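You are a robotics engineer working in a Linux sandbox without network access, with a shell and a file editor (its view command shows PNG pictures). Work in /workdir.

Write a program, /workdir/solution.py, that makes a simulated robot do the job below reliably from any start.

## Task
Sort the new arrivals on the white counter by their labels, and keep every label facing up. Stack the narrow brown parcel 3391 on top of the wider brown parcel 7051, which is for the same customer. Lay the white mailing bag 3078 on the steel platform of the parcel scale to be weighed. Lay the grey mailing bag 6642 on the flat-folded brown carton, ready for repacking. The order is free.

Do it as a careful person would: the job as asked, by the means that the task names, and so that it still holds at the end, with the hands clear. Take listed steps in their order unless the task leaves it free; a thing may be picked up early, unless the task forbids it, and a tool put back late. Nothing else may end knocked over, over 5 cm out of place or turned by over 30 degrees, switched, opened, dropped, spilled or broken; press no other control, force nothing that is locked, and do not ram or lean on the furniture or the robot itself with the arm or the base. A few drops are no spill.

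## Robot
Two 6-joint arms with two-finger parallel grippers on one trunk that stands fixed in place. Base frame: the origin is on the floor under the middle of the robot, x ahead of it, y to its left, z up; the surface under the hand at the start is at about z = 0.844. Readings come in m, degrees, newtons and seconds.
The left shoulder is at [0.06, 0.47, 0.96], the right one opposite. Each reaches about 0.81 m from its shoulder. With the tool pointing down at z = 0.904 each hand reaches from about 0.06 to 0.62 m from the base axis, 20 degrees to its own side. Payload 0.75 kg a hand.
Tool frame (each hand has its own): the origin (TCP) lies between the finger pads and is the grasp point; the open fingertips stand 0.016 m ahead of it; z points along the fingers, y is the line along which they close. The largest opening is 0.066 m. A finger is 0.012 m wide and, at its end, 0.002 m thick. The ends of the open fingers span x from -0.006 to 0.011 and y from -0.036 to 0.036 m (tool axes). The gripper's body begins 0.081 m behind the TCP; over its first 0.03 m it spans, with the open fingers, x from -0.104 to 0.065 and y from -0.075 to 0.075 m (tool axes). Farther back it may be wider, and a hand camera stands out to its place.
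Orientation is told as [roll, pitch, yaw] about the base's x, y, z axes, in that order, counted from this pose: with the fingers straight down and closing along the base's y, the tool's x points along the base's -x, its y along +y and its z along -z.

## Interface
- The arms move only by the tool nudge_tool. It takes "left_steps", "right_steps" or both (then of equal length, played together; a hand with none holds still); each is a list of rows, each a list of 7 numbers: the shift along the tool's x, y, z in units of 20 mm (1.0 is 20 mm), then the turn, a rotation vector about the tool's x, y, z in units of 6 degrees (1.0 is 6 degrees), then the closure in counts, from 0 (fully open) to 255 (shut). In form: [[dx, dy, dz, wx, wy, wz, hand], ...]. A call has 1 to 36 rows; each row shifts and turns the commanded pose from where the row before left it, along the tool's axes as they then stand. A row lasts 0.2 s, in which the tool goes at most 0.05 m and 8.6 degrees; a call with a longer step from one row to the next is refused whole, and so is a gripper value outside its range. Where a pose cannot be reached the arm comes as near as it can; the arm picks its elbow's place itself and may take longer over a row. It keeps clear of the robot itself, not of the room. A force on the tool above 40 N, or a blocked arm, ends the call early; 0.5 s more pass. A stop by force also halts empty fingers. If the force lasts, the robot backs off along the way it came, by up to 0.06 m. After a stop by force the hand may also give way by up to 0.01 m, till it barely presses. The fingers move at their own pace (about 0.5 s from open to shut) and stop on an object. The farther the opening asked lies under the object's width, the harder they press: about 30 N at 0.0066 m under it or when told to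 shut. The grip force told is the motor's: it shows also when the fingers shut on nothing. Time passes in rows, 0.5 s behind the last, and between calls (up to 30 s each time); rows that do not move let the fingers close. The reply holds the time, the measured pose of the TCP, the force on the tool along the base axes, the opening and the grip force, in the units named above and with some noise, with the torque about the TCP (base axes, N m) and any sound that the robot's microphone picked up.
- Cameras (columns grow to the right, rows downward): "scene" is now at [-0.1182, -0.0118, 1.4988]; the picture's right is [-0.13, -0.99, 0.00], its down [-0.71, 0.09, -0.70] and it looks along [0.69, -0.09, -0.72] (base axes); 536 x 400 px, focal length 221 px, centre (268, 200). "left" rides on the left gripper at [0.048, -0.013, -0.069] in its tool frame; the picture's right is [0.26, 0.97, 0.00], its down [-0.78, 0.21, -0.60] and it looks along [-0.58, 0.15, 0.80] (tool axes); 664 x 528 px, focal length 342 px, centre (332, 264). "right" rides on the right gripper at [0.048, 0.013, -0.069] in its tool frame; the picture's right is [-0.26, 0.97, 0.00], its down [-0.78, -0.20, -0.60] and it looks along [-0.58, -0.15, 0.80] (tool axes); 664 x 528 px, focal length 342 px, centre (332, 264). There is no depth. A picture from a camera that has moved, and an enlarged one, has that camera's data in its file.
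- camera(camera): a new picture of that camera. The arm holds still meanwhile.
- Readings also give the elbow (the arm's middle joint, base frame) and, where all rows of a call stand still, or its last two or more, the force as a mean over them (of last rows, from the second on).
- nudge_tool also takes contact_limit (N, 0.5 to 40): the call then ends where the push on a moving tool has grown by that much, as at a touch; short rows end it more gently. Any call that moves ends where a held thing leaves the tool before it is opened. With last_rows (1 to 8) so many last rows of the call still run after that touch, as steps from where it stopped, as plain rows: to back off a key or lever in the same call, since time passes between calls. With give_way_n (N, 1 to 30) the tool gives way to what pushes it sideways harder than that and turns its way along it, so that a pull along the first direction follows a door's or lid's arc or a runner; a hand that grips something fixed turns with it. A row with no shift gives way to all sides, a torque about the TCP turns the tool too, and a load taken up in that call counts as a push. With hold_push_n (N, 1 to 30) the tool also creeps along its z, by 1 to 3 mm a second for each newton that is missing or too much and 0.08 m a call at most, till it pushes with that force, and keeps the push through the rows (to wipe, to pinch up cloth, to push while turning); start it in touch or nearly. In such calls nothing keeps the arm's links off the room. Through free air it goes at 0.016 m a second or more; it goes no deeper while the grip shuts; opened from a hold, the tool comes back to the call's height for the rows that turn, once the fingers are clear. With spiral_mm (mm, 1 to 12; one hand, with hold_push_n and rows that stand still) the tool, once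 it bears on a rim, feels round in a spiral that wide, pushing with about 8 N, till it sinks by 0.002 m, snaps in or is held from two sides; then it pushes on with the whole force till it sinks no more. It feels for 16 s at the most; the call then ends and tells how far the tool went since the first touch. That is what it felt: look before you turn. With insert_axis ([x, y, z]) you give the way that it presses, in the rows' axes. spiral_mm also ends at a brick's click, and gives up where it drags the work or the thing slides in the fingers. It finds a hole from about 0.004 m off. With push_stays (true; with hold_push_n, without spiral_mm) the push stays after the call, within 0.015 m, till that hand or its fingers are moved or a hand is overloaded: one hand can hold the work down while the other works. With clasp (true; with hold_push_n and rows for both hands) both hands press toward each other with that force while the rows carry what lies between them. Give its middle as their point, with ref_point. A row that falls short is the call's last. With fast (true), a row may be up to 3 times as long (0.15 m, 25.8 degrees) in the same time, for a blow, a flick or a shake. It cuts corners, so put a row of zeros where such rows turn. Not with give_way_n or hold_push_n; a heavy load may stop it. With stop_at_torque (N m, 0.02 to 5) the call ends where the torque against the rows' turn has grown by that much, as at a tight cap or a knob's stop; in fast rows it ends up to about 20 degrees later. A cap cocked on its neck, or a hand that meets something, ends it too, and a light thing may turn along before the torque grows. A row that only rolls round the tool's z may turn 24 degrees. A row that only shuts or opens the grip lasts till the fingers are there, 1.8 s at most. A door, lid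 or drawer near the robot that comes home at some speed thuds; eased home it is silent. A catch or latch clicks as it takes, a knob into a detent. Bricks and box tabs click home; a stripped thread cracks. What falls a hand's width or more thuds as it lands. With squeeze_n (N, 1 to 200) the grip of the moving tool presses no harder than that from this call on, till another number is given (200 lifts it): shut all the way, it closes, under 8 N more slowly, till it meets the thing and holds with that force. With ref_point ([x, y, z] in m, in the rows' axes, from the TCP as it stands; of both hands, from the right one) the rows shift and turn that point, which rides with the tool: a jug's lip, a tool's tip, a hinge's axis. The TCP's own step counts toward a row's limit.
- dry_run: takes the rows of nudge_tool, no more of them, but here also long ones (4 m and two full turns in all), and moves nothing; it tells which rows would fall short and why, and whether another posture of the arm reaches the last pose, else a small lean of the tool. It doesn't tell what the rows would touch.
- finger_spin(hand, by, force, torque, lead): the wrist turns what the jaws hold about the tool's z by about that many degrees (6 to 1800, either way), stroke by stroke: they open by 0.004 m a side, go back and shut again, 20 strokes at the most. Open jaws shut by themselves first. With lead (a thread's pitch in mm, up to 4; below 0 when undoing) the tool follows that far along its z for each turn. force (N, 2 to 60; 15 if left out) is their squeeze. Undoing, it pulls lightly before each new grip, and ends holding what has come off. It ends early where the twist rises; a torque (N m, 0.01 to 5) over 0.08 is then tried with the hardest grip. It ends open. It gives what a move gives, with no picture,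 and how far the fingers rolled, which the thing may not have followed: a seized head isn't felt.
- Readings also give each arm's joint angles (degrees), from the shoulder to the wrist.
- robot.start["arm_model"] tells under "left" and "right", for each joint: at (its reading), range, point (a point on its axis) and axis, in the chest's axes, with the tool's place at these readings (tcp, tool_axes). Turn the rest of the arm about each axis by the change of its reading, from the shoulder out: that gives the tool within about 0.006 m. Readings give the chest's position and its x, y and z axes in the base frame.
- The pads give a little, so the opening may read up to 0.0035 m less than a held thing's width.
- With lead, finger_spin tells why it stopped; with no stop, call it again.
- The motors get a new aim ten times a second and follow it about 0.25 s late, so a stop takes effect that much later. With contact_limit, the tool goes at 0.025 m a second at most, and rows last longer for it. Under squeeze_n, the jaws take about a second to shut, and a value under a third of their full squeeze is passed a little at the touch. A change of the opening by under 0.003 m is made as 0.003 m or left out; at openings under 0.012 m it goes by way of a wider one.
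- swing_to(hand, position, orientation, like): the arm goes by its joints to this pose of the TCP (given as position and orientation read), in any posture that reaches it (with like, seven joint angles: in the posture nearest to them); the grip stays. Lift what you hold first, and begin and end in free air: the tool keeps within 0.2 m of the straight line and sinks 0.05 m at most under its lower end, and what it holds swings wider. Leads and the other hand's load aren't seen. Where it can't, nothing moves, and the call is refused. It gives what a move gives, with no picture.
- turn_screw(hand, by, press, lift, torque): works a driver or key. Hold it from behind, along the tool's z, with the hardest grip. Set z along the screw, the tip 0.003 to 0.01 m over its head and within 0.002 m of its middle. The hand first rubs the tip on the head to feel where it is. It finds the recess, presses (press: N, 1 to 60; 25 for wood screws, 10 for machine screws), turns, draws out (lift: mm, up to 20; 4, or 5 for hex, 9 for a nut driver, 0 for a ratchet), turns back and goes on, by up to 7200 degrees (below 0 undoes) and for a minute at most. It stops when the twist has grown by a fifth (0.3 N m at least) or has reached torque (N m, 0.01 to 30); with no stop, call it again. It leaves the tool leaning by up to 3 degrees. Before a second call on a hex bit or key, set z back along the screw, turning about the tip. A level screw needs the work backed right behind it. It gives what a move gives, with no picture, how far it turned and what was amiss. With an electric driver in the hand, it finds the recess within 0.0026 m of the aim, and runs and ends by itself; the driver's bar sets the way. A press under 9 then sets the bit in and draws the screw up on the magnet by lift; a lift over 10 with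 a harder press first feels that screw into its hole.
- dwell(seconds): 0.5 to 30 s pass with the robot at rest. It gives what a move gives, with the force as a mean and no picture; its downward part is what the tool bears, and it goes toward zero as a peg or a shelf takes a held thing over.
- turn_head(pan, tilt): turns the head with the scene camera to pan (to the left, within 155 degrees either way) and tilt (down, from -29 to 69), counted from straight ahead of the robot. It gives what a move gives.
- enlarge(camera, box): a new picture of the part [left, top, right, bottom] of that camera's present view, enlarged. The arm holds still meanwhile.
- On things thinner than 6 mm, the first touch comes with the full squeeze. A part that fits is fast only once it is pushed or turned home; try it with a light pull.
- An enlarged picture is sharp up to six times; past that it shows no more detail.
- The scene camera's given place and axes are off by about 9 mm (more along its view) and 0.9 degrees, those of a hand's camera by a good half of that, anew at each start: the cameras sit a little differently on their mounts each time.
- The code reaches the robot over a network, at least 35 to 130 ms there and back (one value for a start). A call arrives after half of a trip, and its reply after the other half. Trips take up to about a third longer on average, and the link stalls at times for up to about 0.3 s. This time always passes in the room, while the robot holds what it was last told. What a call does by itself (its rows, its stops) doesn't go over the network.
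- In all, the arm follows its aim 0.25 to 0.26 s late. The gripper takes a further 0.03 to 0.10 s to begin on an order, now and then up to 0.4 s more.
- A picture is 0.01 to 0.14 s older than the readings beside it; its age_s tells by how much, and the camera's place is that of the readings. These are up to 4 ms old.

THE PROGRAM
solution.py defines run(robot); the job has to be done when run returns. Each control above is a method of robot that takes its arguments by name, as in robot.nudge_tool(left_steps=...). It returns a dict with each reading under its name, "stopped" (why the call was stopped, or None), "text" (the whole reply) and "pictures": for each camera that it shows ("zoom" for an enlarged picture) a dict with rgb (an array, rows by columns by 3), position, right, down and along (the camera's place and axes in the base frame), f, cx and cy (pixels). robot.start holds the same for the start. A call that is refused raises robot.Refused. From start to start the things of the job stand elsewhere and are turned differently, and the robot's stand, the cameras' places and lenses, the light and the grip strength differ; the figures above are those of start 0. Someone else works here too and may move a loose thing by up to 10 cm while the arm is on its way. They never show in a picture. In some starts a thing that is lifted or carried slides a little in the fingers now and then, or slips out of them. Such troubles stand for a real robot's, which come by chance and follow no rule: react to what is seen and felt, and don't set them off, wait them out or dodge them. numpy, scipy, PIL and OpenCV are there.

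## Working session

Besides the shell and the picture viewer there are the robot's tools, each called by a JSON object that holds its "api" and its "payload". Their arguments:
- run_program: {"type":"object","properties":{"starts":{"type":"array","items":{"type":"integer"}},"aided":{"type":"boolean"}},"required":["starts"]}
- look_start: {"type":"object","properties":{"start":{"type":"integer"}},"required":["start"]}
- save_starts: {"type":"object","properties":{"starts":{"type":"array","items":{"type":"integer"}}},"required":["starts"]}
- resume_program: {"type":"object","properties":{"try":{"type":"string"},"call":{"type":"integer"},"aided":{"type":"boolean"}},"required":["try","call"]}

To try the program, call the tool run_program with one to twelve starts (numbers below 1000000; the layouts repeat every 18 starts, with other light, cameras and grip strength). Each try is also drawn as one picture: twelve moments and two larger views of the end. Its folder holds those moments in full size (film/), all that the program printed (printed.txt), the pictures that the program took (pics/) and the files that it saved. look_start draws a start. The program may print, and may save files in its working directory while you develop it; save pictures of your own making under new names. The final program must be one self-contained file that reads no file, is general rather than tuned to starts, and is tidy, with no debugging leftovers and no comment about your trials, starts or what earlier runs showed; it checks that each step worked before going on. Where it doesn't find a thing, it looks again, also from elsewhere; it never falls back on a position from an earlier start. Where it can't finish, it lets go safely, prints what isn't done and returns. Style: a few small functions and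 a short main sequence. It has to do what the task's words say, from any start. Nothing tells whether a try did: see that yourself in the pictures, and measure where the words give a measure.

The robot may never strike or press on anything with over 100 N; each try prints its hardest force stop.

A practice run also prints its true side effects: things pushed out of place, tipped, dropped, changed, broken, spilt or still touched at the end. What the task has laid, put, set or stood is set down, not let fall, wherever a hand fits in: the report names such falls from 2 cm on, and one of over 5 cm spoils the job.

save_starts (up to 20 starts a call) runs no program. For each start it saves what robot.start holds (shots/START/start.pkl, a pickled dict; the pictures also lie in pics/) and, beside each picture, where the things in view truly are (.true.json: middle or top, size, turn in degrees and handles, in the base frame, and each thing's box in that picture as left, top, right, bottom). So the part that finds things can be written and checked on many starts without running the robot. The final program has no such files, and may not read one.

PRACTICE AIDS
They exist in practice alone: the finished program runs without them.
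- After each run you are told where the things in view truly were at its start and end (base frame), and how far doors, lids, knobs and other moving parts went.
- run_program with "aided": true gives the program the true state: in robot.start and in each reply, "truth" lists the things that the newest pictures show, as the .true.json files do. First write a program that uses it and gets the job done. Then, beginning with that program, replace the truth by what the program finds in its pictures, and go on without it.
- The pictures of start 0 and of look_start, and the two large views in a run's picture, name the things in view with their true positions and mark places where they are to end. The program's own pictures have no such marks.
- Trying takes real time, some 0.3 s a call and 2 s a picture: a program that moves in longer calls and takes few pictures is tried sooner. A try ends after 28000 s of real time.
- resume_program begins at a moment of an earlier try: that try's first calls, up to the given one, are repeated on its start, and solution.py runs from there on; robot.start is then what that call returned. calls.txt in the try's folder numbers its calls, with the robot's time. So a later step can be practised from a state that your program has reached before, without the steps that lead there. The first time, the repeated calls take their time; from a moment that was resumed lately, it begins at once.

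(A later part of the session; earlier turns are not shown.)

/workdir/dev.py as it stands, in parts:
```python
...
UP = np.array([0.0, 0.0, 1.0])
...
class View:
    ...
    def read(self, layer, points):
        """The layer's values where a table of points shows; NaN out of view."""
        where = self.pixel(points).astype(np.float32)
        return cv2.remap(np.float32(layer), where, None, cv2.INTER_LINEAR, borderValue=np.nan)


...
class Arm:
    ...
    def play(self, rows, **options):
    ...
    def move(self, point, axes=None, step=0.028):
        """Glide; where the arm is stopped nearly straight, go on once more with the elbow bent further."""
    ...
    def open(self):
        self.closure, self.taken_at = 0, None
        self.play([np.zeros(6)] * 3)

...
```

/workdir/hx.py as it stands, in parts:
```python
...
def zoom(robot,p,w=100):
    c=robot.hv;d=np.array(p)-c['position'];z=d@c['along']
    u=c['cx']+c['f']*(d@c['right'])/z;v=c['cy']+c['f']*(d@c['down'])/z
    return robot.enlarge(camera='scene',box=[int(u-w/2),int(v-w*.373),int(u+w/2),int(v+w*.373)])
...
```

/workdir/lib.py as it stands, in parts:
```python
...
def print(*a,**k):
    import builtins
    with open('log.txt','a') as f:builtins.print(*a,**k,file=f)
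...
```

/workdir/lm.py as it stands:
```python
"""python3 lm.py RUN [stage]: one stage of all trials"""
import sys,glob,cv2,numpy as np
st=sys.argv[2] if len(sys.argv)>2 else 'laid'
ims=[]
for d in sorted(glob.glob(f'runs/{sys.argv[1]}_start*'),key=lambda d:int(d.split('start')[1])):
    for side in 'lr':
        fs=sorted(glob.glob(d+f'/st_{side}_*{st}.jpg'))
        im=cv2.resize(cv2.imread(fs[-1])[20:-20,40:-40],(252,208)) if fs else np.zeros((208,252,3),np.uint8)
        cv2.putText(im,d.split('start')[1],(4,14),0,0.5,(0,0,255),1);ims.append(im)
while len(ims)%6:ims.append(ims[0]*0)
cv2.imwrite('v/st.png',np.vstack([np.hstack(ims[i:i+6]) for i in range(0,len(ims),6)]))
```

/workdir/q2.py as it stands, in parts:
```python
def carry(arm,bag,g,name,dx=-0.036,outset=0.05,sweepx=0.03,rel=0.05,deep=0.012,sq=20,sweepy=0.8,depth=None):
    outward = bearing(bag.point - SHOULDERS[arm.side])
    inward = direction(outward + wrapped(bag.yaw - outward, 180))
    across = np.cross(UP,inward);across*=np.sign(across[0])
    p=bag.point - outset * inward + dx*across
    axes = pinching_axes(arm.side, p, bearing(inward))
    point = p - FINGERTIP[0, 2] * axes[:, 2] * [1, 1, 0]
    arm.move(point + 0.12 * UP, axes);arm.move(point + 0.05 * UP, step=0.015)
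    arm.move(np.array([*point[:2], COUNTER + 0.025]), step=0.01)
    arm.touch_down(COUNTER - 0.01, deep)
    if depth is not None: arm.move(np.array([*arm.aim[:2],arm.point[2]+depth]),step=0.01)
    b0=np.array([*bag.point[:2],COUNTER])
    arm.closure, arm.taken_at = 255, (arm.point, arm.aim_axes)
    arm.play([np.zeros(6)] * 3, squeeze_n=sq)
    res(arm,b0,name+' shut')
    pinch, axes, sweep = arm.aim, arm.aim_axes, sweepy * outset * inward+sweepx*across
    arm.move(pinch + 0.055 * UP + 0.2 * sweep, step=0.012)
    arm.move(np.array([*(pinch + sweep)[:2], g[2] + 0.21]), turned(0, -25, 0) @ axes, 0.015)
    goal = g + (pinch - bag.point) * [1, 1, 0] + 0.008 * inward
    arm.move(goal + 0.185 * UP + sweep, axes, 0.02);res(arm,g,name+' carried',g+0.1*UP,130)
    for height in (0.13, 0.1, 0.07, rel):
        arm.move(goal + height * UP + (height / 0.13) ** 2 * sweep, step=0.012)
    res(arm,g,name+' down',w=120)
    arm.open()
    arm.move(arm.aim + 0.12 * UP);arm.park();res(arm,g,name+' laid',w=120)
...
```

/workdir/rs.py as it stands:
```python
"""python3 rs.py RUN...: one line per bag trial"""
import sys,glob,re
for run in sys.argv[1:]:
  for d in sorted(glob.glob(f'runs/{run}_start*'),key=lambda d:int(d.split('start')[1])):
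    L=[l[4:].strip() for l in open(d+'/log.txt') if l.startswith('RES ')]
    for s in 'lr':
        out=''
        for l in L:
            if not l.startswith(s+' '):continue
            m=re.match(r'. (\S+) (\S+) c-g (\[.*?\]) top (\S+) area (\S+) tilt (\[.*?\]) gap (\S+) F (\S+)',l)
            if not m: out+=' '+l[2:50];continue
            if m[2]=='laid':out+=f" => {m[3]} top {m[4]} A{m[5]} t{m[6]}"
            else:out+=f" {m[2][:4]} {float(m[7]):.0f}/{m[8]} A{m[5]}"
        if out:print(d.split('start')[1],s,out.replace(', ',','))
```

View /workdir/v/st.png

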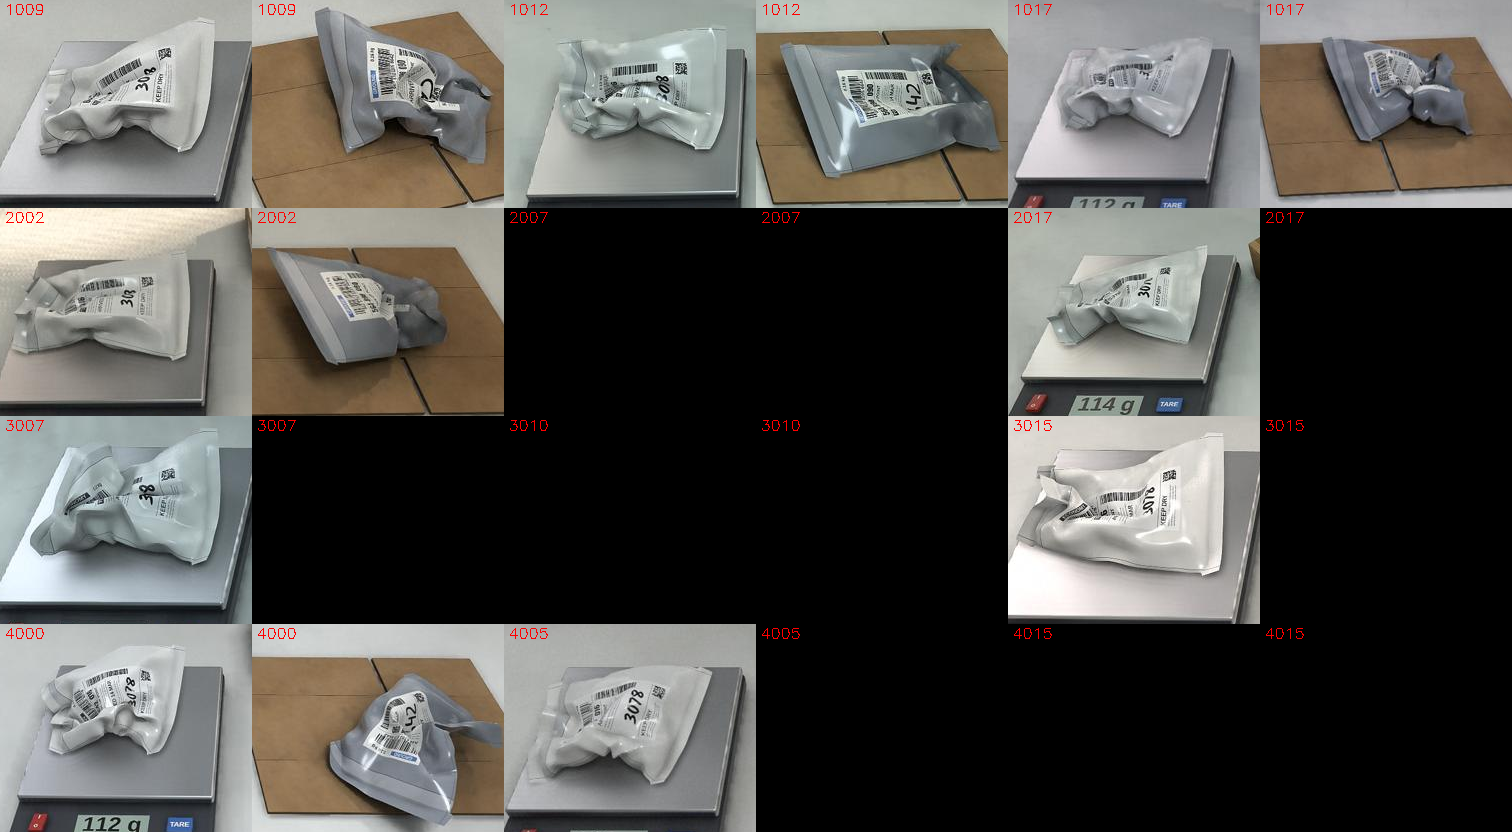

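```bash
cd /workdir && python3 - <<'EOF'
import glob,cv2,numpy as np
rows=[]
for s in (1012,1009,1017):
    fs=sorted(glob.glob(f'runs/027_start{s}/pics/*zoom.png'))[4:8]
    rows.append(np.hstack([cv2.resize(cv2.imread(f),(400,300)) for f in fs]))
cv2.imwrite('v/a.png',np.vstack(rows))
EOF
grep -B9 -A2 'RES r V1 shut' runs/027_start1012/log.txt | cut -c1-150;grep -B7 -A2 'RES r V1 shut' runs/027_start1009/log.txt | cut -c1-150; grep pinch runs/027_start10*/log.txt
```

```text
COR [[75, -101, 75], [65, 104, 67], [-36, 77, 21], [-62, -84, 11]] tcp [-129, 292, 224]
pinch 91.5777 (np.float64(0.0), np.float64(91.57766287549771), 0)
  r 45.2 aim [0.595, -0.4318, 0.986] err [-2.3, -0.3, -0.2] [0.6, 0.2, -0.5] F [-27.8, -2.6, -8.0] gap 0.066 0.0 q [4, 39, 0, 45, 1, 96, -87]  
  r 46.8 aim [0.6064, -0.431, 0.916] err [1.5, 0.1, 4.7] [0.7, -0.2, -0.4] F [2.9, -0.6, 5.8] gap 0.066 0.1 q [4, 43, 0, 50, 1, 86, -87]  
  r 48.3 aim [0.6064, -0.431, 0.869] err [0.8, 0.7, 6.1] [0.7, -0.4, -0.4] F [2.8, -0.5, 7.3] gap 0.066 0.1 q [4, 44, 0, 57, 1, 78, -87]  
  r 49.1 aim [0.6064, -0.431, 0.865] err [1.9, 0.8, 8.9] [0.6, -0.8, -0.3] F [9.5, 0.6, 11.5] gap 0.066 0.0 q [4, 44, 0, 57, 0, 78, -87]  
  r 49.9 aim [0.6064, -0.431, 0.861] err [2.7, 1.5, 12.5] [0.7, -1.1, -0.3] F [4.3, 0.8, 15.5] gap 0.066 0.1 q [4, 44, 0, 57, 1, 78, -87]  
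  r 50.6 aim [0.6064, -0.431, 0.857] err [3.0, 2.0, 15.3] [0.6, -1.2, -0.2] F [7.2, -0.2, 15.5] gap 0.066 0.1 q [4, 44, 0, 57, 0, 77, -88]  
  r 54.7 aim [0.6064, -0.431, 0.857] err [1.7, 2.0, 6.6] [0.5, -0.7, -0.1] F [-2.7, 0.1, 5.4] gap 0.0032 20.8 q [4, 45, 0, 58, 0, 77, -88]  
RES r V1 shut c-g [-10, -1, 26] top 72 area 76 tilt [-14, -8] gap 3.2 F 21
COR [[45, -121, 29], [63, 108, 72], [-100, 104, 22], [-82, -88, 8]] tcp [-33, -49, 20]
  r 56.3 aim [0.6122, -0.4228, 0.912] err [-2.3, 0.1, -4.0] [0.5, 0.5, -0.1] F [-24.5, -3.0, -4.0] gap 0.003 20.2 q [5, 45, 0, 49, 0, 86, -87]  
  r 47.8 aim [0.6041, -0.2859, 0.869] err [-0.1, 0.9, 5.7] [0.9, 0.0, -0.3] F [6.0, 2.8, 8.9] gap 0.066 0.0 q [16, 50, 0, 47, 10, 81, -78]  
  r 48.6 aim [0.6041, -0.2859, 0.865] err [-0.1, 1.3, 5.4] [1.0, 0.0, -0.3] F [4.5, 0.8, 7.2] gap 0.066 0.1 q [16, 50, 0, 48, 10, 80, -78]  
  r 49.4 aim [0.6041, -0.2859, 0.861] err [0.3, 1.4, 5.3] [1.0, 0.0, -0.2] F [5.3, 0.5, 6.5] gap 0.066 0.1 q [16, 50, 0, 48, 10, 80, -78]  
  r 50.1 aim [0.6041, -0.2859, 0.857] err [-0.1, 2.8, 7.6] [1.2, -0.1, -0.0] F [1.9, 0.8, 8.1] gap 0.0658 0.0 q [16, 50, 0, 48, 10, 79, -78]  
  r 50.9 aim [0.6041, -0.2859, 0.853] err [1.2, 3.3, 11.1] [1.2, -0.4, 0.0] F [7.0, 1.3, 12.9] gap 0.0656 0.0 q [16, 50, 0, 48, 10, 79, -78]  
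  r 51.6 aim [0.6041, -0.2859, 0.849] err [1.9, 3.8, 14.9] [1.3, -0.7, -0.0] F [2.3, 0.4, 13.8] gap 0.0656 0.1 q [16, 50, 0, 48, 10, 78, -78]  
  r 53.6 aim [0.6041, -0.2859, 0.849] err [3.5, 5.2, 15.0] [1.5, -1.5, -0.3] F [17.1, 5.1, 17.4] gap 0.026 20.7 q [16, 50, 0, 49, 10, 77, -78]  
RES r V1 shut c-g [-2, -3, 19] top 56 area 71 tilt [-16, -2] gap 26.0 F 21
COR [[79, 100, 56], [-82, 111, 4], [-62, -119, 8], [38, -106, 31]] tcp [-30, -49, 20]
  r 55.2 aim [0.6006, -0.2804, 0.904] err [-3.7, -0.0, -23.4] [-0.1, 2.6, -0.4] F [-2.1, -1.6, -8.5] gap 0.0249 18.3 q [16, 51, 0, 44, 9, 85, -76]  
runs/027_start1009/log.txt:pinch -93.6829 (np.float64(0.0), np.float64(-93.68292342399704), 0)
runs/027_start1009/log.txt:pinch 92.2906 (np.float64(0.16945190192703893), np.float64(92.2906100426385), 9)
runs/027_start1012/log.txt:pinch -93.6829 (np.float64(0.4), np.float64(-93.68292342399704), 24)
runs/027_start1012/log.txt:pinch 91.5777 (np.float64(0.0), np.float64(91.57766287549771), 0)
runs/027_start1017/log.txt:pinch -93.6829 (np.float64(0.0), np.float64(-93.68292342399704), 0)
runs/027_start1017/log.txt:pinch 92.2906 (np.float64(0.0), np.float64(92.29061004263855), 0)
```

View /workdir/v/a.png

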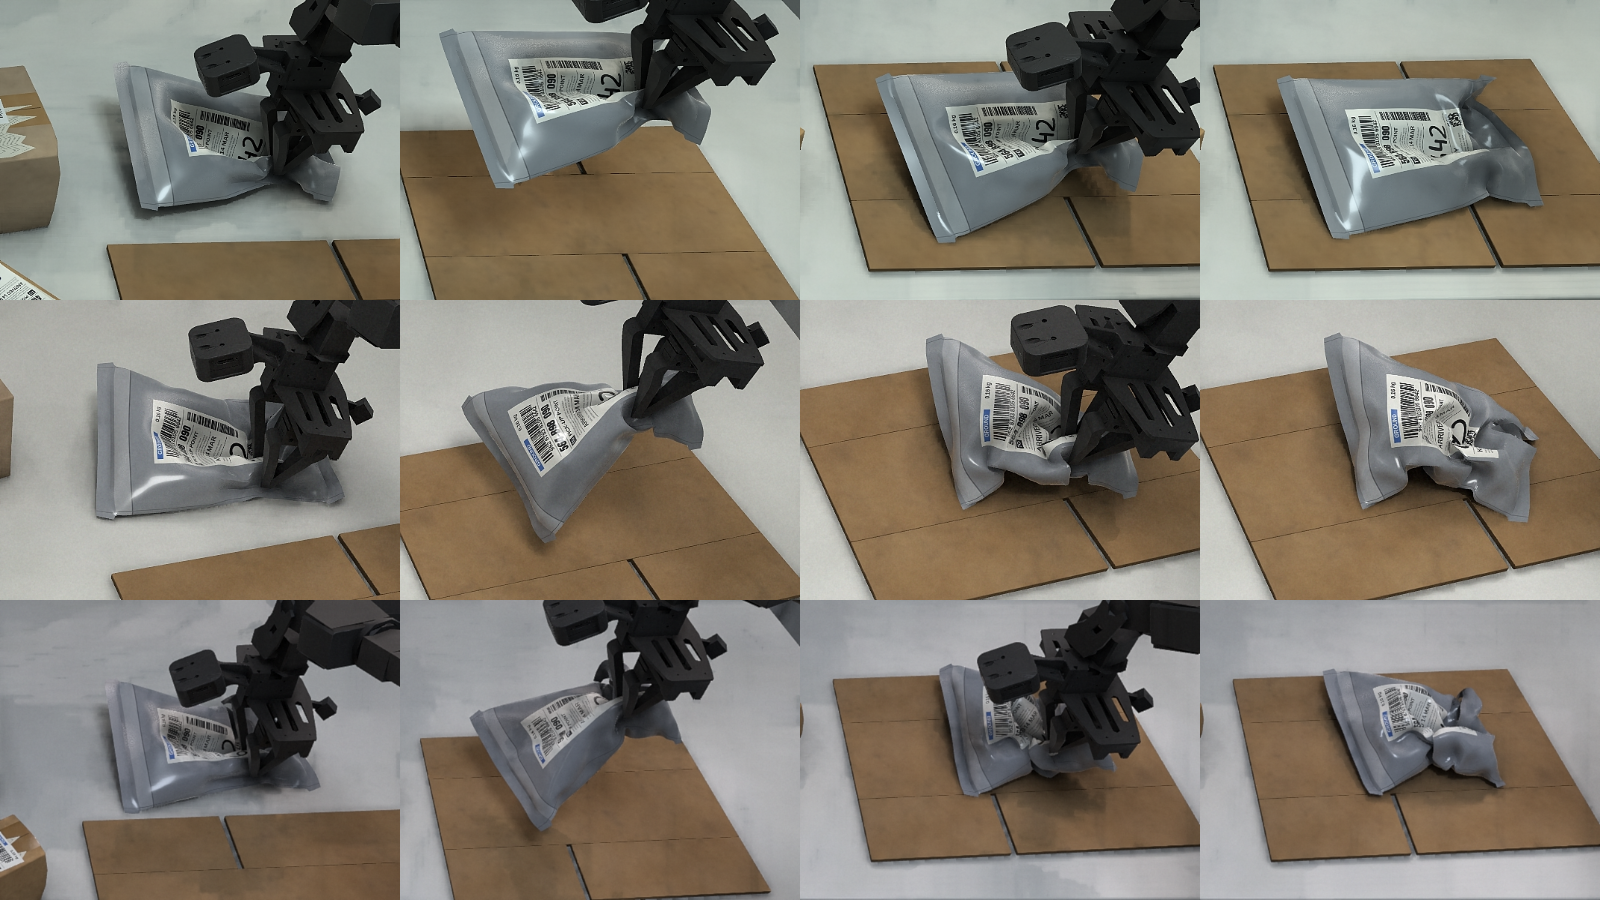

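```bash
cd /workdir && sed -i "s/^V={.*/V={1:dict(),5:dict(dx=-0.022,sweepx=0.02),6:dict(depth=0.002),7:dict(dx=-0.025,outset=0.07,sweepx=0.02),8:dict(dx=-0.022,sweepx=0.02,depth=0.002)}/" q2.py && cat dev.py hx.py q2.py > solution.py; cat > nums.py <<'EOF'
import sys
vs=eval(sys.argv[1]);ls=eval(sys.argv[2]);off=int(sys.argv[3]) if len(sys.argv)>3 else 0
print([next(n for n in range(v*1000+off,v*1000+off+18) if n%18==l) for v in vs for l in ls])
EOF
python3 nums.py 5,6,7,8 6,13,2
```

```text
[5010, 5017, 5006, 6000, 6007, 6014, 7008, 7015, 7004, 8016, 8005, 8012]
```

{"api": "run_program", "payload": {"starts": [5010,5017,5006,6000,6007,6014,7008,7015,7004,8016,8005,8012], "aided": true}}

```text
start 5010: the program ran to its end; ended at 78 s after 49 calls; force stops 0; side effects: none; picture: runs/028_start5010/film.png
truly, at the start (base frame, m): parcel middle [0.393, 0.126, 0.881], turned 58.0 degrees; parcel middle [0.66, 0.112, 0.891], turned 47.0 degrees; mailing bag middle [0.624, 0.349, 0.854]; scale platform top [0.399, 0.38, 0.888], turned -90.0 degrees; mailing bag middle [0.638, -0.182, 0.855]; flat-folded carton middle [0.394, -0.308, 0.847], turned -90.0 degrees; scale tare key middle [0.254, 0.3, 0.877], slid to -0.0 (shut 0.0, open 0.002); parcel scale middle [0.37, 0.38, 0.866], turned -90.0 degrees; scale power switch middle [0.255, 0.465, 0.879], turned to 12.0 degrees (shut -12.0, open 12.0)
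truly, at the end (base frame, m): parcel middle [0.393, 0.126, 0.881], turned 58.0 degrees; parcel middle [0.66, 0.112, 0.891], turned 47.0 degrees; mailing bag middle [0.44, 0.393, 0.924]; scale platform top [0.399, 0.38, 0.888], turned -90.0 degrees; mailing bag middle [0.415, -0.298, 0.891]; flat-folded carton middle [0.394, -0.308, 0.847], turned -90.0 degrees; scale power switch middle [0.255, 0.465, 0.879], turned to 12.0 degrees (shut -12.0, open 12.0); parcel scale middle [0.37, 0.38, 0.866], turned -90.0 degrees; scale tare key middle [0.254, 0.3, 0.877], slid to -0.0 (shut 0.0, open 0.002)
truly, parts that move: scale tare key slides from 0 (shut) to 2 (open) mm: -0 at the start, -0 to -0 on the way, -0 at the end; scale power switch turns from -12 (shut) to 12 (open) degrees: 12 at the start, 12 to 12 on the way, 12 at the end

start 5017: the program ran to its end; ended at 71 s after 40 calls; force stops 0; side effects: none; picture: runs/028_start5017/film.png
truly, at the start (base frame, m): parcel middle [0.32, 0.077, 0.881], turned -59.0 degrees; parcel middle [0.563, 0.009, 0.891], turned -94.0 degrees; mailing bag middle [0.624, 0.249, 0.854]; scale platform top [0.399, 0.28, 0.888], turned -90.0 degrees; mailing bag middle [0.638, -0.282, 0.855]; flat-folded carton middle [0.417, -0.352, 0.847], turned -79.0 degrees; scale tare key middle [0.254, 0.2, 0.877], slid to -0.0 (shut 0.0, open 0.002); parcel scale middle [0.37, 0.28, 0.866], turned -90.0 degrees; scale power switch middle [0.255, 0.365, 0.879], turned to 12.0 degrees (shut -12.0, open 12.0)
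truly, at the end (base frame, m): parcel middle [0.32, 0.077, 0.881], turned -59.0 degrees; parcel middle [0.563, 0.009, 0.891], turned -94.0 degrees; mailing bag middle [0.399, 0.269, 0.913]; mailing bag middle [0.658, -0.273, 0.855]; flat-folded carton middle [0.417, -0.352, 0.847], turned -79.0 degrees; scale power switch middle [0.255, 0.365, 0.879], turned to 12.0 degrees (shut -12.0, open 12.0); parcel scale middle [0.37, 0.28, 0.866], turned -90.0 degrees; scale tare key middle [0.254, 0.2, 0.877], slid to -0.0 (shut 0.0, open 0.002)
truly, parts that move: scale tare key slides from 0 (shut) to 2 (open) mm: -0 at the start, -0 to -0 on the way, -0 at the end; scale power switch turns from -12 (shut) to 12 (open) degrees: 12 at the start, 12 to 12 on the way, 12 at the end

start 5006: the program ran to its end; ended at 73 s after 46 calls; force stops 0; side effects: none; picture: runs/028_start5006/film.png
truly, at the start (base frame, m): parcel middle [0.309, -0.114, 0.881], turned 157.0 degrees; parcel middle [0.531, -0.09, 0.891], turned 164.0 degrees; mailing bag middle [0.624, 0.148, 0.854]; scale platform top [0.399, 0.18, 0.888], turned -90.0 degrees; mailing bag middle [0.638, -0.382, 0.855]; flat-folded carton middle [0.413, -0.419, 0.847], turned -85.0 degrees; scale tare key middle [0.254, 0.1, 0.877], slid to -0.0 (shut 0.0, open 0.002); parcel scale middle [0.37, 0.18, 0.866], turned -90.0 degrees; scale power switch middle [0.255, 0.265, 0.879], turned to 12.0 degrees (shut -12.0, open 12.0)
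truly, at the end (base frame, m): parcel middle [0.309, -0.114, 0.881], turned 157.0 degrees; parcel middle [0.531, -0.09, 0.891], turned 164.0 degrees; mailing bag middle [0.634, 0.14, 0.854]; scale platform top [0.399, 0.18, 0.888], turned -90.0 degrees; mailing bag middle [0.67, -0.382, 0.855]; flat-folded carton middle [0.413, -0.419, 0.847], turned -85.0 degrees; scale power switch middle [0.255, 0.265, 0.879], turned to 12.0 degrees (shut -12.0, open 12.0); parcel scale middle [0.37, 0.18, 0.866], turned -90.0 degrees; scale tare key middle [0.254, 0.1, 0.877], slid to -0.0 (shut 0.0, open 0.002)
truly, parts that move: scale tare key slides from 0 (shut) to 2 (open) mm: -0 at the start, -0 to -0 on the way, -0 at the end; scale power switch turns from -12 (shut) to 12 (open) degrees: 12 at the start, 12 to 12 on the way, 12 at the end

start 6000: the program ran to its end; ended at 71 s after 43 calls; force stops 0; side effects: none; picture: runs/028_start6000/film.png
truly, at the start (base frame, m): parcel middle [0.393, 0.126, 0.881], turned 58.0 degrees; parcel middle [0.66, 0.112, 0.891], turned 47.0 degrees; mailing bag middle [0.624, 0.349, 0.854]; scale platform top [0.399, 0.38, 0.888], turned -90.0 degrees; mailing bag middle [0.638, -0.182, 0.855]; flat-folded carton middle [0.394, -0.308, 0.847], turned -90.0 degrees; scale tare key middle [0.254, 0.3, 0.877], slid to -0.0 (shut 0.0, open 0.002); parcel scale middle [0.37, 0.38, 0.866], turned -90.0 degrees; scale power switch middle [0.255, 0.465, 0.879], turned to 12.0 degrees (shut -12.0, open 12.0)
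truly, at the end (base frame, m): parcel middle [0.393, 0.126, 0.881], turned 58.0 degrees; parcel middle [0.66, 0.112, 0.891], turned 47.0 degrees; mailing bag middle [0.408, 0.385, 0.91]; scale platform top [0.399, 0.38, 0.888], turned -90.0 degrees; mailing bag middle [0.546, -0.247, 0.893]; flat-folded carton middle [0.394, -0.308, 0.847], turned -90.0 degrees; scale power switch middle [0.255, 0.465, 0.879], turned to 12.0 degrees (shut -12.0, open 12.0); parcel scale middle [0.37, 0.38, 0.866], turned -90.0 degrees; scale tare key middle [0.254, 0.3, 0.877], slid to -0.0 (shut 0.0, open 0.002)
truly, parts that move: scale tare key slides from 0 (shut) to 2 (open) mm: -0 at the start, -0 to -0 on the way, -0 at the end; scale power switch turns from -12 (shut) to 12 (open) degrees: 12 at the start, 12 to 12 on the way, 12 at the end

start 6007: the program ran to its end; ended at 81 s after 51 calls; force stops 0; side effects: none; picture: runs/028_start6007/film.png
truly, at the start (base frame, m): parcel middle [0.32, 0.077, 0.881], turned -59.0 degrees; parcel middle [0.563, 0.009, 0.891], turned -94.0 degrees; mailing bag middle [0.624, 0.248, 0.854]; scale platform top [0.399, 0.28, 0.888], turned -90.0 degrees; mailing bag middle [0.638, -0.283, 0.855]; flat-folded carton middle [0.417, -0.352, 0.847], turned -79.0 degrees; scale tare key middle [0.254, 0.2, 0.877], slid to -0.0 (shut 0.0, open 0.002); parcel scale middle [0.37, 0.28, 0.866], turned -90.0 degrees; scale power switch middle [0.255, 0.365, 0.879], turned to 12.0 degrees (shut -12.0, open 12.0)
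truly, at the end (base frame, m): parcel middle [0.32, 0.077, 0.881], turned -59.0 degrees; parcel middle [0.563, 0.009, 0.891], turned -94.0 degrees; mailing bag middle [0.4, 0.286, 0.913]; scale platform top [0.399, 0.28, 0.888], turned -90.0 degrees; mailing bag middle [0.403, -0.37, 0.875]; flat-folded carton middle [0.406, -0.355, 0.847], turned -78.0 degrees; scale power switch middle [0.255, 0.365, 0.879], turned to 12.0 degrees (shut -12.0, open 12.0); parcel scale middle [0.37, 0.28, 0.866], turned -90.0 degrees; scale tare key middle [0.254, 0.2, 0.877], slid to -0.0 (shut 0.0, open 0.002)
truly, parts that move: scale tare key slides from 0 (shut) to 2 (open) mm: -0 at the start, -0 to -0 on the way, -0 at the end; scale power switch turns from -12 (shut) to 12 (open) degrees: 12 at the start, 12 to 12 on the way, 12 at the end

start 6014: the program ran to its end; ended at 76 s after 48 calls; force stops 0; side effects: none; picture: runs/028_start6014/film.png
truly, at the start (base frame, m): parcel middle [0.309, -0.114, 0.881], turned 157.0 degrees; parcel middle [0.531, -0.09, 0.891], turned 164.0 degrees; mailing bag middle [0.624, 0.148, 0.854]; scale platform top [0.399, 0.18, 0.888], turned -90.0 degrees; mailing bag middle [0.638, -0.382, 0.855]; flat-folded carton middle [0.413, -0.419, 0.847], turned -85.0 degrees; scale tare key middle [0.254, 0.1, 0.877], slid to -0.0 (shut 0.0, open 0.002); parcel scale middle [0.37, 0.18, 0.866], turned -90.0 degrees; scale power switch middle [0.255, 0.265, 0.879], turned to 12.0 degrees (shut -12.0, open 12.0)
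truly, at the end (base frame, m): parcel middle [0.309, -0.114, 0.881], turned 157.0 degrees; parcel middle [0.531, -0.09, 0.891], turned 164.0 degrees; mailing bag middle [0.426, 0.195, 0.912]; scale platform top [0.399, 0.18, 0.888], turned -90.0 degrees; mailing bag middle [0.431, -0.448, 0.88]; flat-folded carton middle [0.413, -0.419, 0.847], turned -85.0 degrees; scale power switch middle [0.255, 0.265, 0.879], turned to 12.0 degrees (shut -12.0, open 12.0); parcel scale middle [0.37, 0.18, 0.866], turned -90.0 degrees; scale tare key middle [0.254, 0.1, 0.877], slid to -0.0 (shut 0.0, open 0.002)
truly, parts that move: scale tare key slides from 0 (shut) to 2 (open) mm: -0 at the start, -0 to -0 on the way, -0 at the end; scale power switch turns from -12 (shut) to 12 (open) degrees: 12 at the start, 12 to 12 on the way, 12 at the end

start 7008: the program ran to its end; ended at 82 s after 47 calls; force stops 0; side effects: none; picture: runs/028_start7008/film.png
truly, at the start (base frame, m): parcel middle [0.393, 0.126, 0.881], turned 58.0 degrees; parcel middle [0.66, 0.112, 0.891], turned 47.0 degrees; mailing bag middle [0.624, 0.349, 0.854]; scale platform top [0.399, 0.38, 0.888], turned -90.0 degrees; mailing bag middle [0.638, -0.182, 0.855]; flat-folded carton middle [0.394, -0.308, 0.847], turned -90.0 degrees; scale tare key middle [0.254, 0.3, 0.877], slid to -0.0 (shut 0.0, open 0.002); parcel scale middle [0.37, 0.38, 0.866], turned -90.0 degrees; scale power switch middle [0.255, 0.465, 0.879], turned to 12.0 degrees (shut -12.0, open 12.0)
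truly, at the end (base frame, m): parcel middle [0.393, 0.126, 0.881], turned 58.0 degrees; parcel middle [0.66, 0.112, 0.891], turned 47.0 degrees; mailing bag middle [0.63, 0.34, 0.855]; scale platform top [0.399, 0.38, 0.888], turned -90.0 degrees; mailing bag middle [0.436, -0.339, 0.884]; flat-folded carton middle [0.394, -0.308, 0.847], turned -90.0 degrees; scale power switch middle [0.255, 0.465, 0.879], turned to 12.0 degrees (shut -12.0, open 12.0); parcel scale middle [0.37, 0.38, 0.866], turned -90.0 degrees; scale tare key middle [0.254, 0.3, 0.877], slid to -0.0 (shut 0.0, open 0.002)
truly, parts that move: scale tare key slides from 0 (shut) to 2 (open) mm: -0 at the start, -0 to -0 on the way, -0 at the end; scale power switch turns from -12 (shut) to 12 (open) degrees: 12 at the start, 12 to 12 on the way, 12 at the end

start 7015: the program ran to its end; ended at 69 s after 38 calls; force stops 0; side effects: none; picture: runs/028_start7015/film.png
truly, at the start (base frame, m): parcel middle [0.32, 0.077, 0.881], turned -59.0 degrees; parcel middle [0.563, 0.009, 0.891], turned -94.0 degrees; mailing bag middle [0.624, 0.248, 0.854]; scale platform top [0.399, 0.28, 0.888], turned -90.0 degrees; mailing bag middle [0.638, -0.283, 0.855]; flat-folded carton middle [0.417, -0.352, 0.847], turned -79.0 degrees; scale tare key middle [0.254, 0.2, 0.877], slid to -0.0 (shut 0.0, open 0.002); parcel scale middle [0.37, 0.28, 0.866], turned -90.0 degrees; scale power switch middle [0.255, 0.365, 0.879], turned to 12.0 degrees (shut -12.0, open 12.0)
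truly, at the end (base frame, m): parcel middle [0.32, 0.077, 0.881], turned -59.0 degrees; parcel middle [0.563, 0.009, 0.891], turned -94.0 degrees; mailing bag middle [0.626, 0.249, 0.855]; scale platform top [0.399, 0.28, 0.888], turned -90.0 degrees; mailing bag middle [0.426, -0.356, 0.876]; flat-folded carton middle [0.417, -0.352, 0.847], turned -79.0 degrees; scale power switch middle [0.255, 0.365, 0.879], turned to 12.0 degrees (shut -12.0, open 12.0); parcel scale middle [0.37, 0.28, 0.866], turned -90.0 degrees; scale tare key middle [0.254, 0.2, 0.877], slid to -0.0 (shut 0.0, open 0.002)
truly, parts that move: scale tare key slides from 0 (shut) to 2 (open) mm: -0 at the start, -0 to -0 on the way, -0 at the end; scale power switch turns from -12 (shut) to 12 (open) degrees: 12 at the start, 12 to 12 on the way, 12 at the end

start 7004: the program ran to its end; ended at 75 s after 46 calls; force stops 0; side effects: none; picture: runs/028_start7004/film.png
truly, at the start (base frame, m): parcel middle [0.309, -0.114, 0.881], turned 157.0 degrees; parcel middle [0.531, -0.09, 0.891], turned 164.0 degrees; mailing bag middle [0.624, 0.149, 0.854]; scale platform top [0.399, 0.18, 0.888], turned -90.0 degrees; mailing bag middle [0.638, -0.382, 0.855]; flat-folded carton middle [0.413, -0.419, 0.847], turned -85.0 degrees; scale tare key middle [0.254, 0.1, 0.877], slid to -0.0 (shut 0.0, open 0.002); parcel scale middle [0.37, 0.18, 0.866], turned -90.0 degrees; scale power switch middle [0.255, 0.265, 0.879], turned to 12.0 degrees (shut -12.0, open 12.0)
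truly, at the end (base frame, m): parcel middle [0.309, -0.114, 0.881], turned 157.0 degrees; parcel middle [0.531, -0.09, 0.891], turned 164.0 degrees; mailing bag middle [0.416, 0.178, 0.913]; scale platform top [0.399, 0.18, 0.888], turned -90.0 degrees; mailing bag middle [0.452, -0.449, 0.879]; flat-folded carton middle [0.413, -0.419, 0.847], turned -85.0 degrees; scale power switch middle [0.255, 0.265, 0.879], turned to 12.0 degrees (shut -12.0, open 12.0); parcel scale middle [0.37, 0.18, 0.866], turned -90.0 degrees; scale tare key middle [0.254, 0.1, 0.877], slid to -0.0 (shut 0.0, open 0.002)
truly, parts that move: scale tare key slides from 0 (shut) to 2 (open) mm: -0 at the start, -0 to -0 on the way, -0 at the end; scale power switch turns from -12 (shut) to 12 (open) degrees: 12 at the start, 12 to 12 on the way, 12 at the end

start 8016: the program ran to its end; ended at 77 s after 51 calls; force stops 0; side effects: none; picture: runs/028_start8016/film.png
truly, at the start (base frame, m): parcel middle [0.393, 0.126, 0.881], turned 58.0 degrees; parcel middle [0.66, 0.112, 0.891], turned 47.0 degrees; mailing bag middle [0.624, 0.349, 0.854]; scale platform top [0.399, 0.38, 0.888], turned -90.0 degrees; mailing bag middle [0.638, -0.182, 0.855]; flat-folded carton middle [0.394, -0.308, 0.847], turned -90.0 degrees; scale tare key middle [0.254, 0.3, 0.877], slid to -0.0 (shut 0.0, open 0.002); parcel scale middle [0.37, 0.38, 0.866], turned -90.0 degrees; scale power switch middle [0.255, 0.465, 0.879], turned to 12.0 degrees (shut -12.0, open 12.0)
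truly, at the end (base frame, m): parcel middle [0.393, 0.126, 0.881], turned 58.0 degrees; parcel middle [0.66, 0.112, 0.891], turned 47.0 degrees; mailing bag middle [0.619, 0.353, 0.854]; scale platform top [0.399, 0.38, 0.888], turned -90.0 degrees; mailing bag middle [0.637, -0.183, 0.855]; flat-folded carton middle [0.394, -0.308, 0.847], turned -90.0 degrees; scale power switch middle [0.255, 0.465, 0.879], turned to 12.0 degrees (shut -12.0, open 12.0); parcel scale middle [0.37, 0.38, 0.866], turned -90.0 degrees; scale tare key middle [0.254, 0.3, 0.877], slid to -0.0 (shut 0.0, open 0.002)
truly, parts that move: scale tare key slides from 0 (shut) to 2 (open) mm: -0 at the start, -0 to -0 on the way, -0 at the end; scale power switch turns from -12 (shut) to 12 (open) degrees: 12 at the start, 12 to 12 on the way, 12 at the end

start 8005: the program ran to its end; ended at 75 s after 47 calls; force stops 0; side effects: none; picture: runs/028_start8005/film.png
truly, at the start (base frame, m): parcel middle [0.32, 0.077, 0.881], turned -59.0 degrees; parcel middle [0.563, 0.009, 0.891], turned -94.0 degrees; mailing bag middle [0.624, 0.249, 0.854]; scale platform top [0.399, 0.28, 0.888], turned -90.0 degrees; mailing bag middle [0.638, -0.282, 0.855]; flat-folded carton middle [0.417, -0.352, 0.847], turned -79.0 degrees; scale tare key middle [0.254, 0.2, 0.877], slid to -0.0 (shut 0.0, open 0.002); parcel scale middle [0.37, 0.28, 0.866], turned -90.0 degrees; scale power switch middle [0.255, 0.365, 0.879], turned to 12.0 degrees (shut -12.0, open 12.0)
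truly, at the end (base frame, m): parcel middle [0.32, 0.077, 0.881], turned -59.0 degrees; parcel middle [0.563, 0.009, 0.891], turned -94.0 degrees; mailing bag middle [0.402, 0.279, 0.911]; scale platform top [0.399, 0.28, 0.888], turned -90.0 degrees; mailing bag middle [0.426, -0.358, 0.894]; flat-folded carton middle [0.417, -0.352, 0.847], turned -79.0 degrees; scale power switch middle [0.255, 0.365, 0.879], turned to 12.0 degrees (shut -12.0, open 12.0); parcel scale middle [0.37, 0.28, 0.866], turned -90.0 degrees; scale tare key middle [0.254, 0.2, 0.877], slid to -0.0 (shut 0.0, open 0.002)
truly, parts that move: scale tare key slides from 0 (shut) to 2 (open) mm: -0 at the start, -0 to -0 on the way, -0 at the end; scale power switch turns from -12 (shut) to 12 (open) degrees: 12 at the start, 12 to 12 on the way, 12 at the end

start 8012: the program ran to its end; ended at 77 s after 48 calls; force stops 0; side effects: none; picture: runs/028_start8012/film.png
truly, at the start (base frame, m): parcel middle [0.309, -0.114, 0.881], turned 157.0 degrees; parcel middle [0.531, -0.09, 0.891], turned 164.0 degrees; mailing bag middle [0.624, 0.149, 0.854]; scale platform top [0.399, 0.18, 0.888], turned -90.0 degrees; mailing bag middle [0.638, -0.382, 0.855]; flat-folded carton middle [0.413, -0.419, 0.847], turned -85.0 degrees; scale tare key middle [0.254, 0.1, 0.877], slid to -0.0 (shut 0.0, open 0.002); parcel scale middle [0.37, 0.18, 0.866], turned -90.0 degrees; scale power switch middle [0.255, 0.265, 0.879], turned to 12.0 degrees (shut -12.0, open 12.0)
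truly, at the end (base frame, m): parcel middle [0.309, -0.114, 0.881], turned 157.0 degrees; parcel middle [0.531, -0.09, 0.891], turned 164.0 degrees; mailing bag middle [0.622, 0.151, 0.854]; scale platform top [0.399, 0.18, 0.888], turned -90.0 degrees; mailing bag middle [0.639, -0.384, 0.855]; flat-folded carton middle [0.413, -0.419, 0.847], turned -85.0 degrees; scale power switch middle [0.255, 0.265, 0.879], turned to 12.0 degrees (shut -12.0, open 12.0); parcel scale middle [0.37, 0.18, 0.866], turned -90.0 degrees; scale tare key middle [0.254, 0.1, 0.877], slid to -0.0 (shut 0.0, open 0.002)
truly, parts that move: scale tare key slides from 0 (shut) to 2 (open) mm: -0 at the start, -0 to -0 on the way, -0 at the end; scale power switch turns from -12 (shut) to 12 (open) degrees: 12 at the start, 12 to 12 on the way, 12 at the end
```

```bash
cd /workdir && python3 rs.py 028; python3 lm.py 028 shut
```

```text
5006 l  shut 0/26 A96 carr 0/26 A98 down 0/26 A98 => [235,-40,-34] top -17 A98 t[-1,0]
5006 r  shut 0/11 A99 carr 0/11 A99 down 0/11 A99 => [257,37,5] top 19 A99 t[-3,0]
5010 l  shut 1/32 A74 carr 0/32 A38 down 0/31 A44 => [41,13,36] top 100 A53 t[-12,-18]
5010 r  shut 2/20 A66 carr 2/19 A46 down 1/18 A49 => [21,10,41] top 123 A49 t[-33,3]
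5017 l  shut 3/16 A71 carr 3/15 A48 down 1/26 A59 => [0,-11,25] top 56 A66 t[-4,-3]
5017 r  shut 0/16 A98 FAIL stopped in row 5 (right hand): the held thi
6000 l  shut 13/20 A66 carr 7/16 A43 down 1/20 A55 => [9,5,22] top 57 A62 t[-4,0]
6000 r  shut 6/9 A91 FAIL stopped in row 7 (right hand): the held thi
6007 l  shut 13/19 A73 carr 11/17 A41 down 2/19 A59 => [1,6,25] top 61 A65 t[-11,-6]
6007 r  shut 1/33 A90 carr 1/33 A35 down 1/34 A46 => [-14,-18,25] top 66 A54 t[-1,7]
6014 l  shut 11/19 A75 carr 2/20 A41 down 1/20 A56 => [27,15,24] top 58 A66 t[-10,-2]
6014 r  shut 2/6 A82 carr 2/6 A39 down 2/6 A60 => [18,-29,30] top 78 A60 t[-2,20]
7004 l  shut 3/16 A77 carr 3/16 A56 down 3/16 A72 => [17,-2,25] top 52 A81 t[-4,1]
7004 r  shut 14/16 A69 carr 3/15 A41 down 2/15 A51 => [39,-30,29] top 80 A52 t[-10,2]
7008 l  shut 0/17 A95 carr 0/17 A97 down 0/18 A97 => [231,-40,-33] top -19 A97 t[-3,-1]
7008 r  shut 1/31 A83 carr 0/30 A28 FAIL stopped in row 3 (right hand): the held thi
7015 l  shut 0/0 A95 FAIL stopped in row 3 (left hand): the held thin
7015 r  shut 16/17 A67 carr 14/16 A45 down 12/17 A58 => [9,-4,26] top 66 A61 t[-3,-2]
8005 l  shut 3/25 A66 carr 3/25 A37 down 2/25 A59 => [3,-1,23] top 63 A63 t[-4,-4]
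8005 r  shut 1/25 A64 carr 0/25 A33 FAIL stopped in row 2 (right hand): the held thi
8012 l  shut 0/7 A98 carr 0/8 A98 down 0/7 A98 => [223,-29,-34] top -17 A98 t[-1,-1]
8012 r  shut 0/17 A99 carr 0/17 A99 down 0/18 A99 => [226,35,5] top 19 A99 t[-1,1]
8016 l  shut 0/19 A98 carr 0/19 A99 down 0/19 A99 => [220,-27,-34] top -21 A99 t[-3,0]
8016 r  shut 0/19 A99 carr 0/20 A99 down 0/20 A99 => [243,125,5] top 19 A99 t[-2,0]
```

View /workdir/v/st.png

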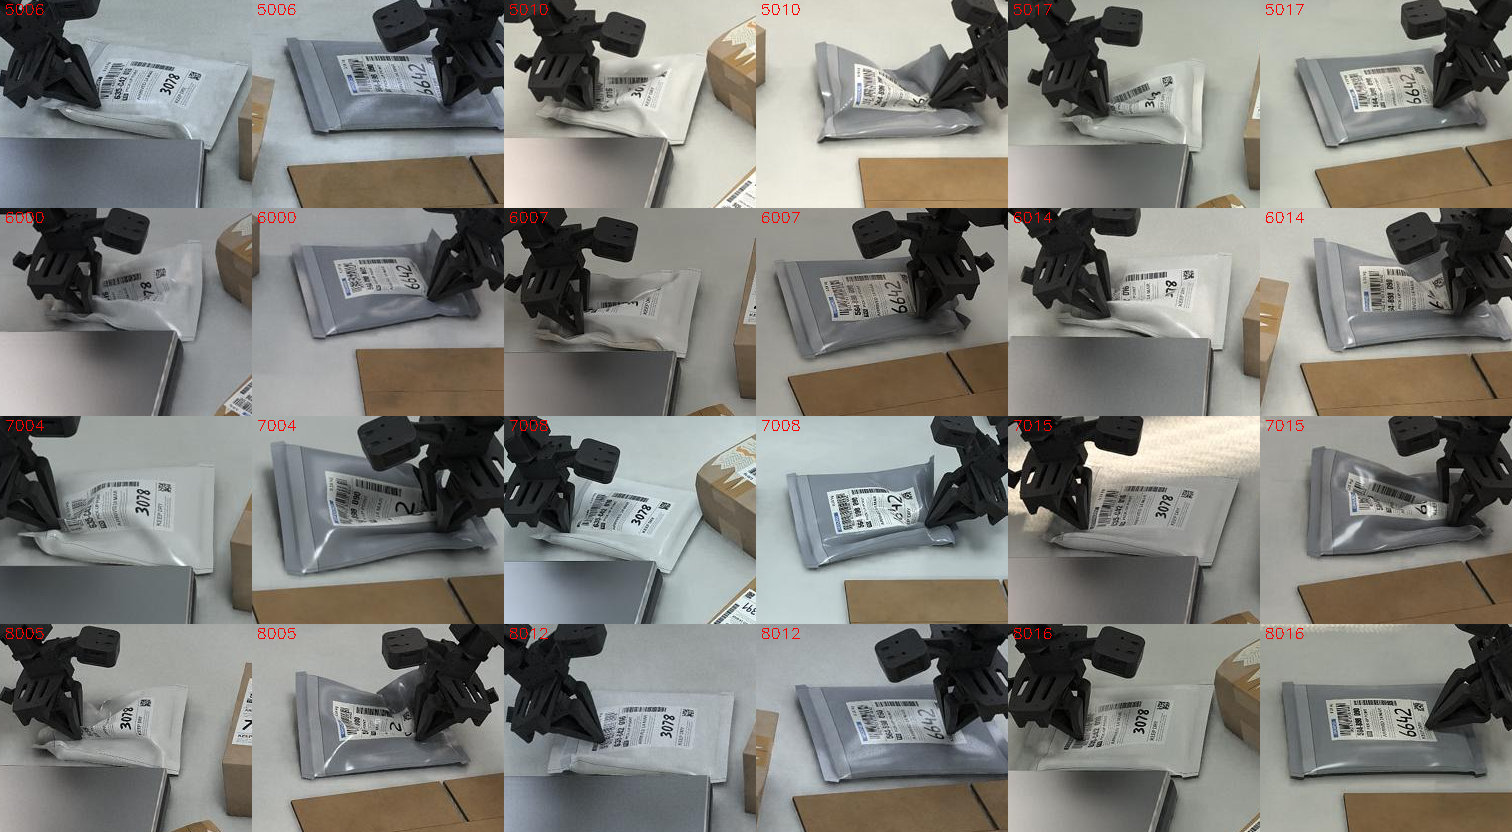

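```bash
cd /workdir && python3 - <<'EOF'
s=open('q2.py').read()
s=s.replace("depth=None):","depth=None,extra=0,push=0):")
s=s.replace("    b0=np.array","    if extra: arm.move(arm.aim-extra*UP,step=0.01)\n    if push: arm.play([np.zeros(6)] * 5,hold_push_n=push)\n    b0=np.array")
s=s.replace("squeeze_n=sq)","squeeze_n=sq,**({'hold_push_n':push} if push else {}))\n    if push: arm.aim=arm.point-0.008*UP")
import re
s=re.sub(r"V=\{.*","V={9:dict(dx=-0.044),10:dict(dx=-0.04,extra=0.006),11:dict(dx=-0.04,extra=0.006,outset=0.065),12:dict(dx=-0.04,sq=200)}",s)
open('q2.py','w').write(s)
EOF
cat dev.py hx.py q2.py > solution.py; python3 nums.py 9,10,11,12 6,13,2
```

```text
[9006, 9013, 9002, 10014, 10003, 10010, 11004, 11011, 11000, 12012, 12001, 12008]
```

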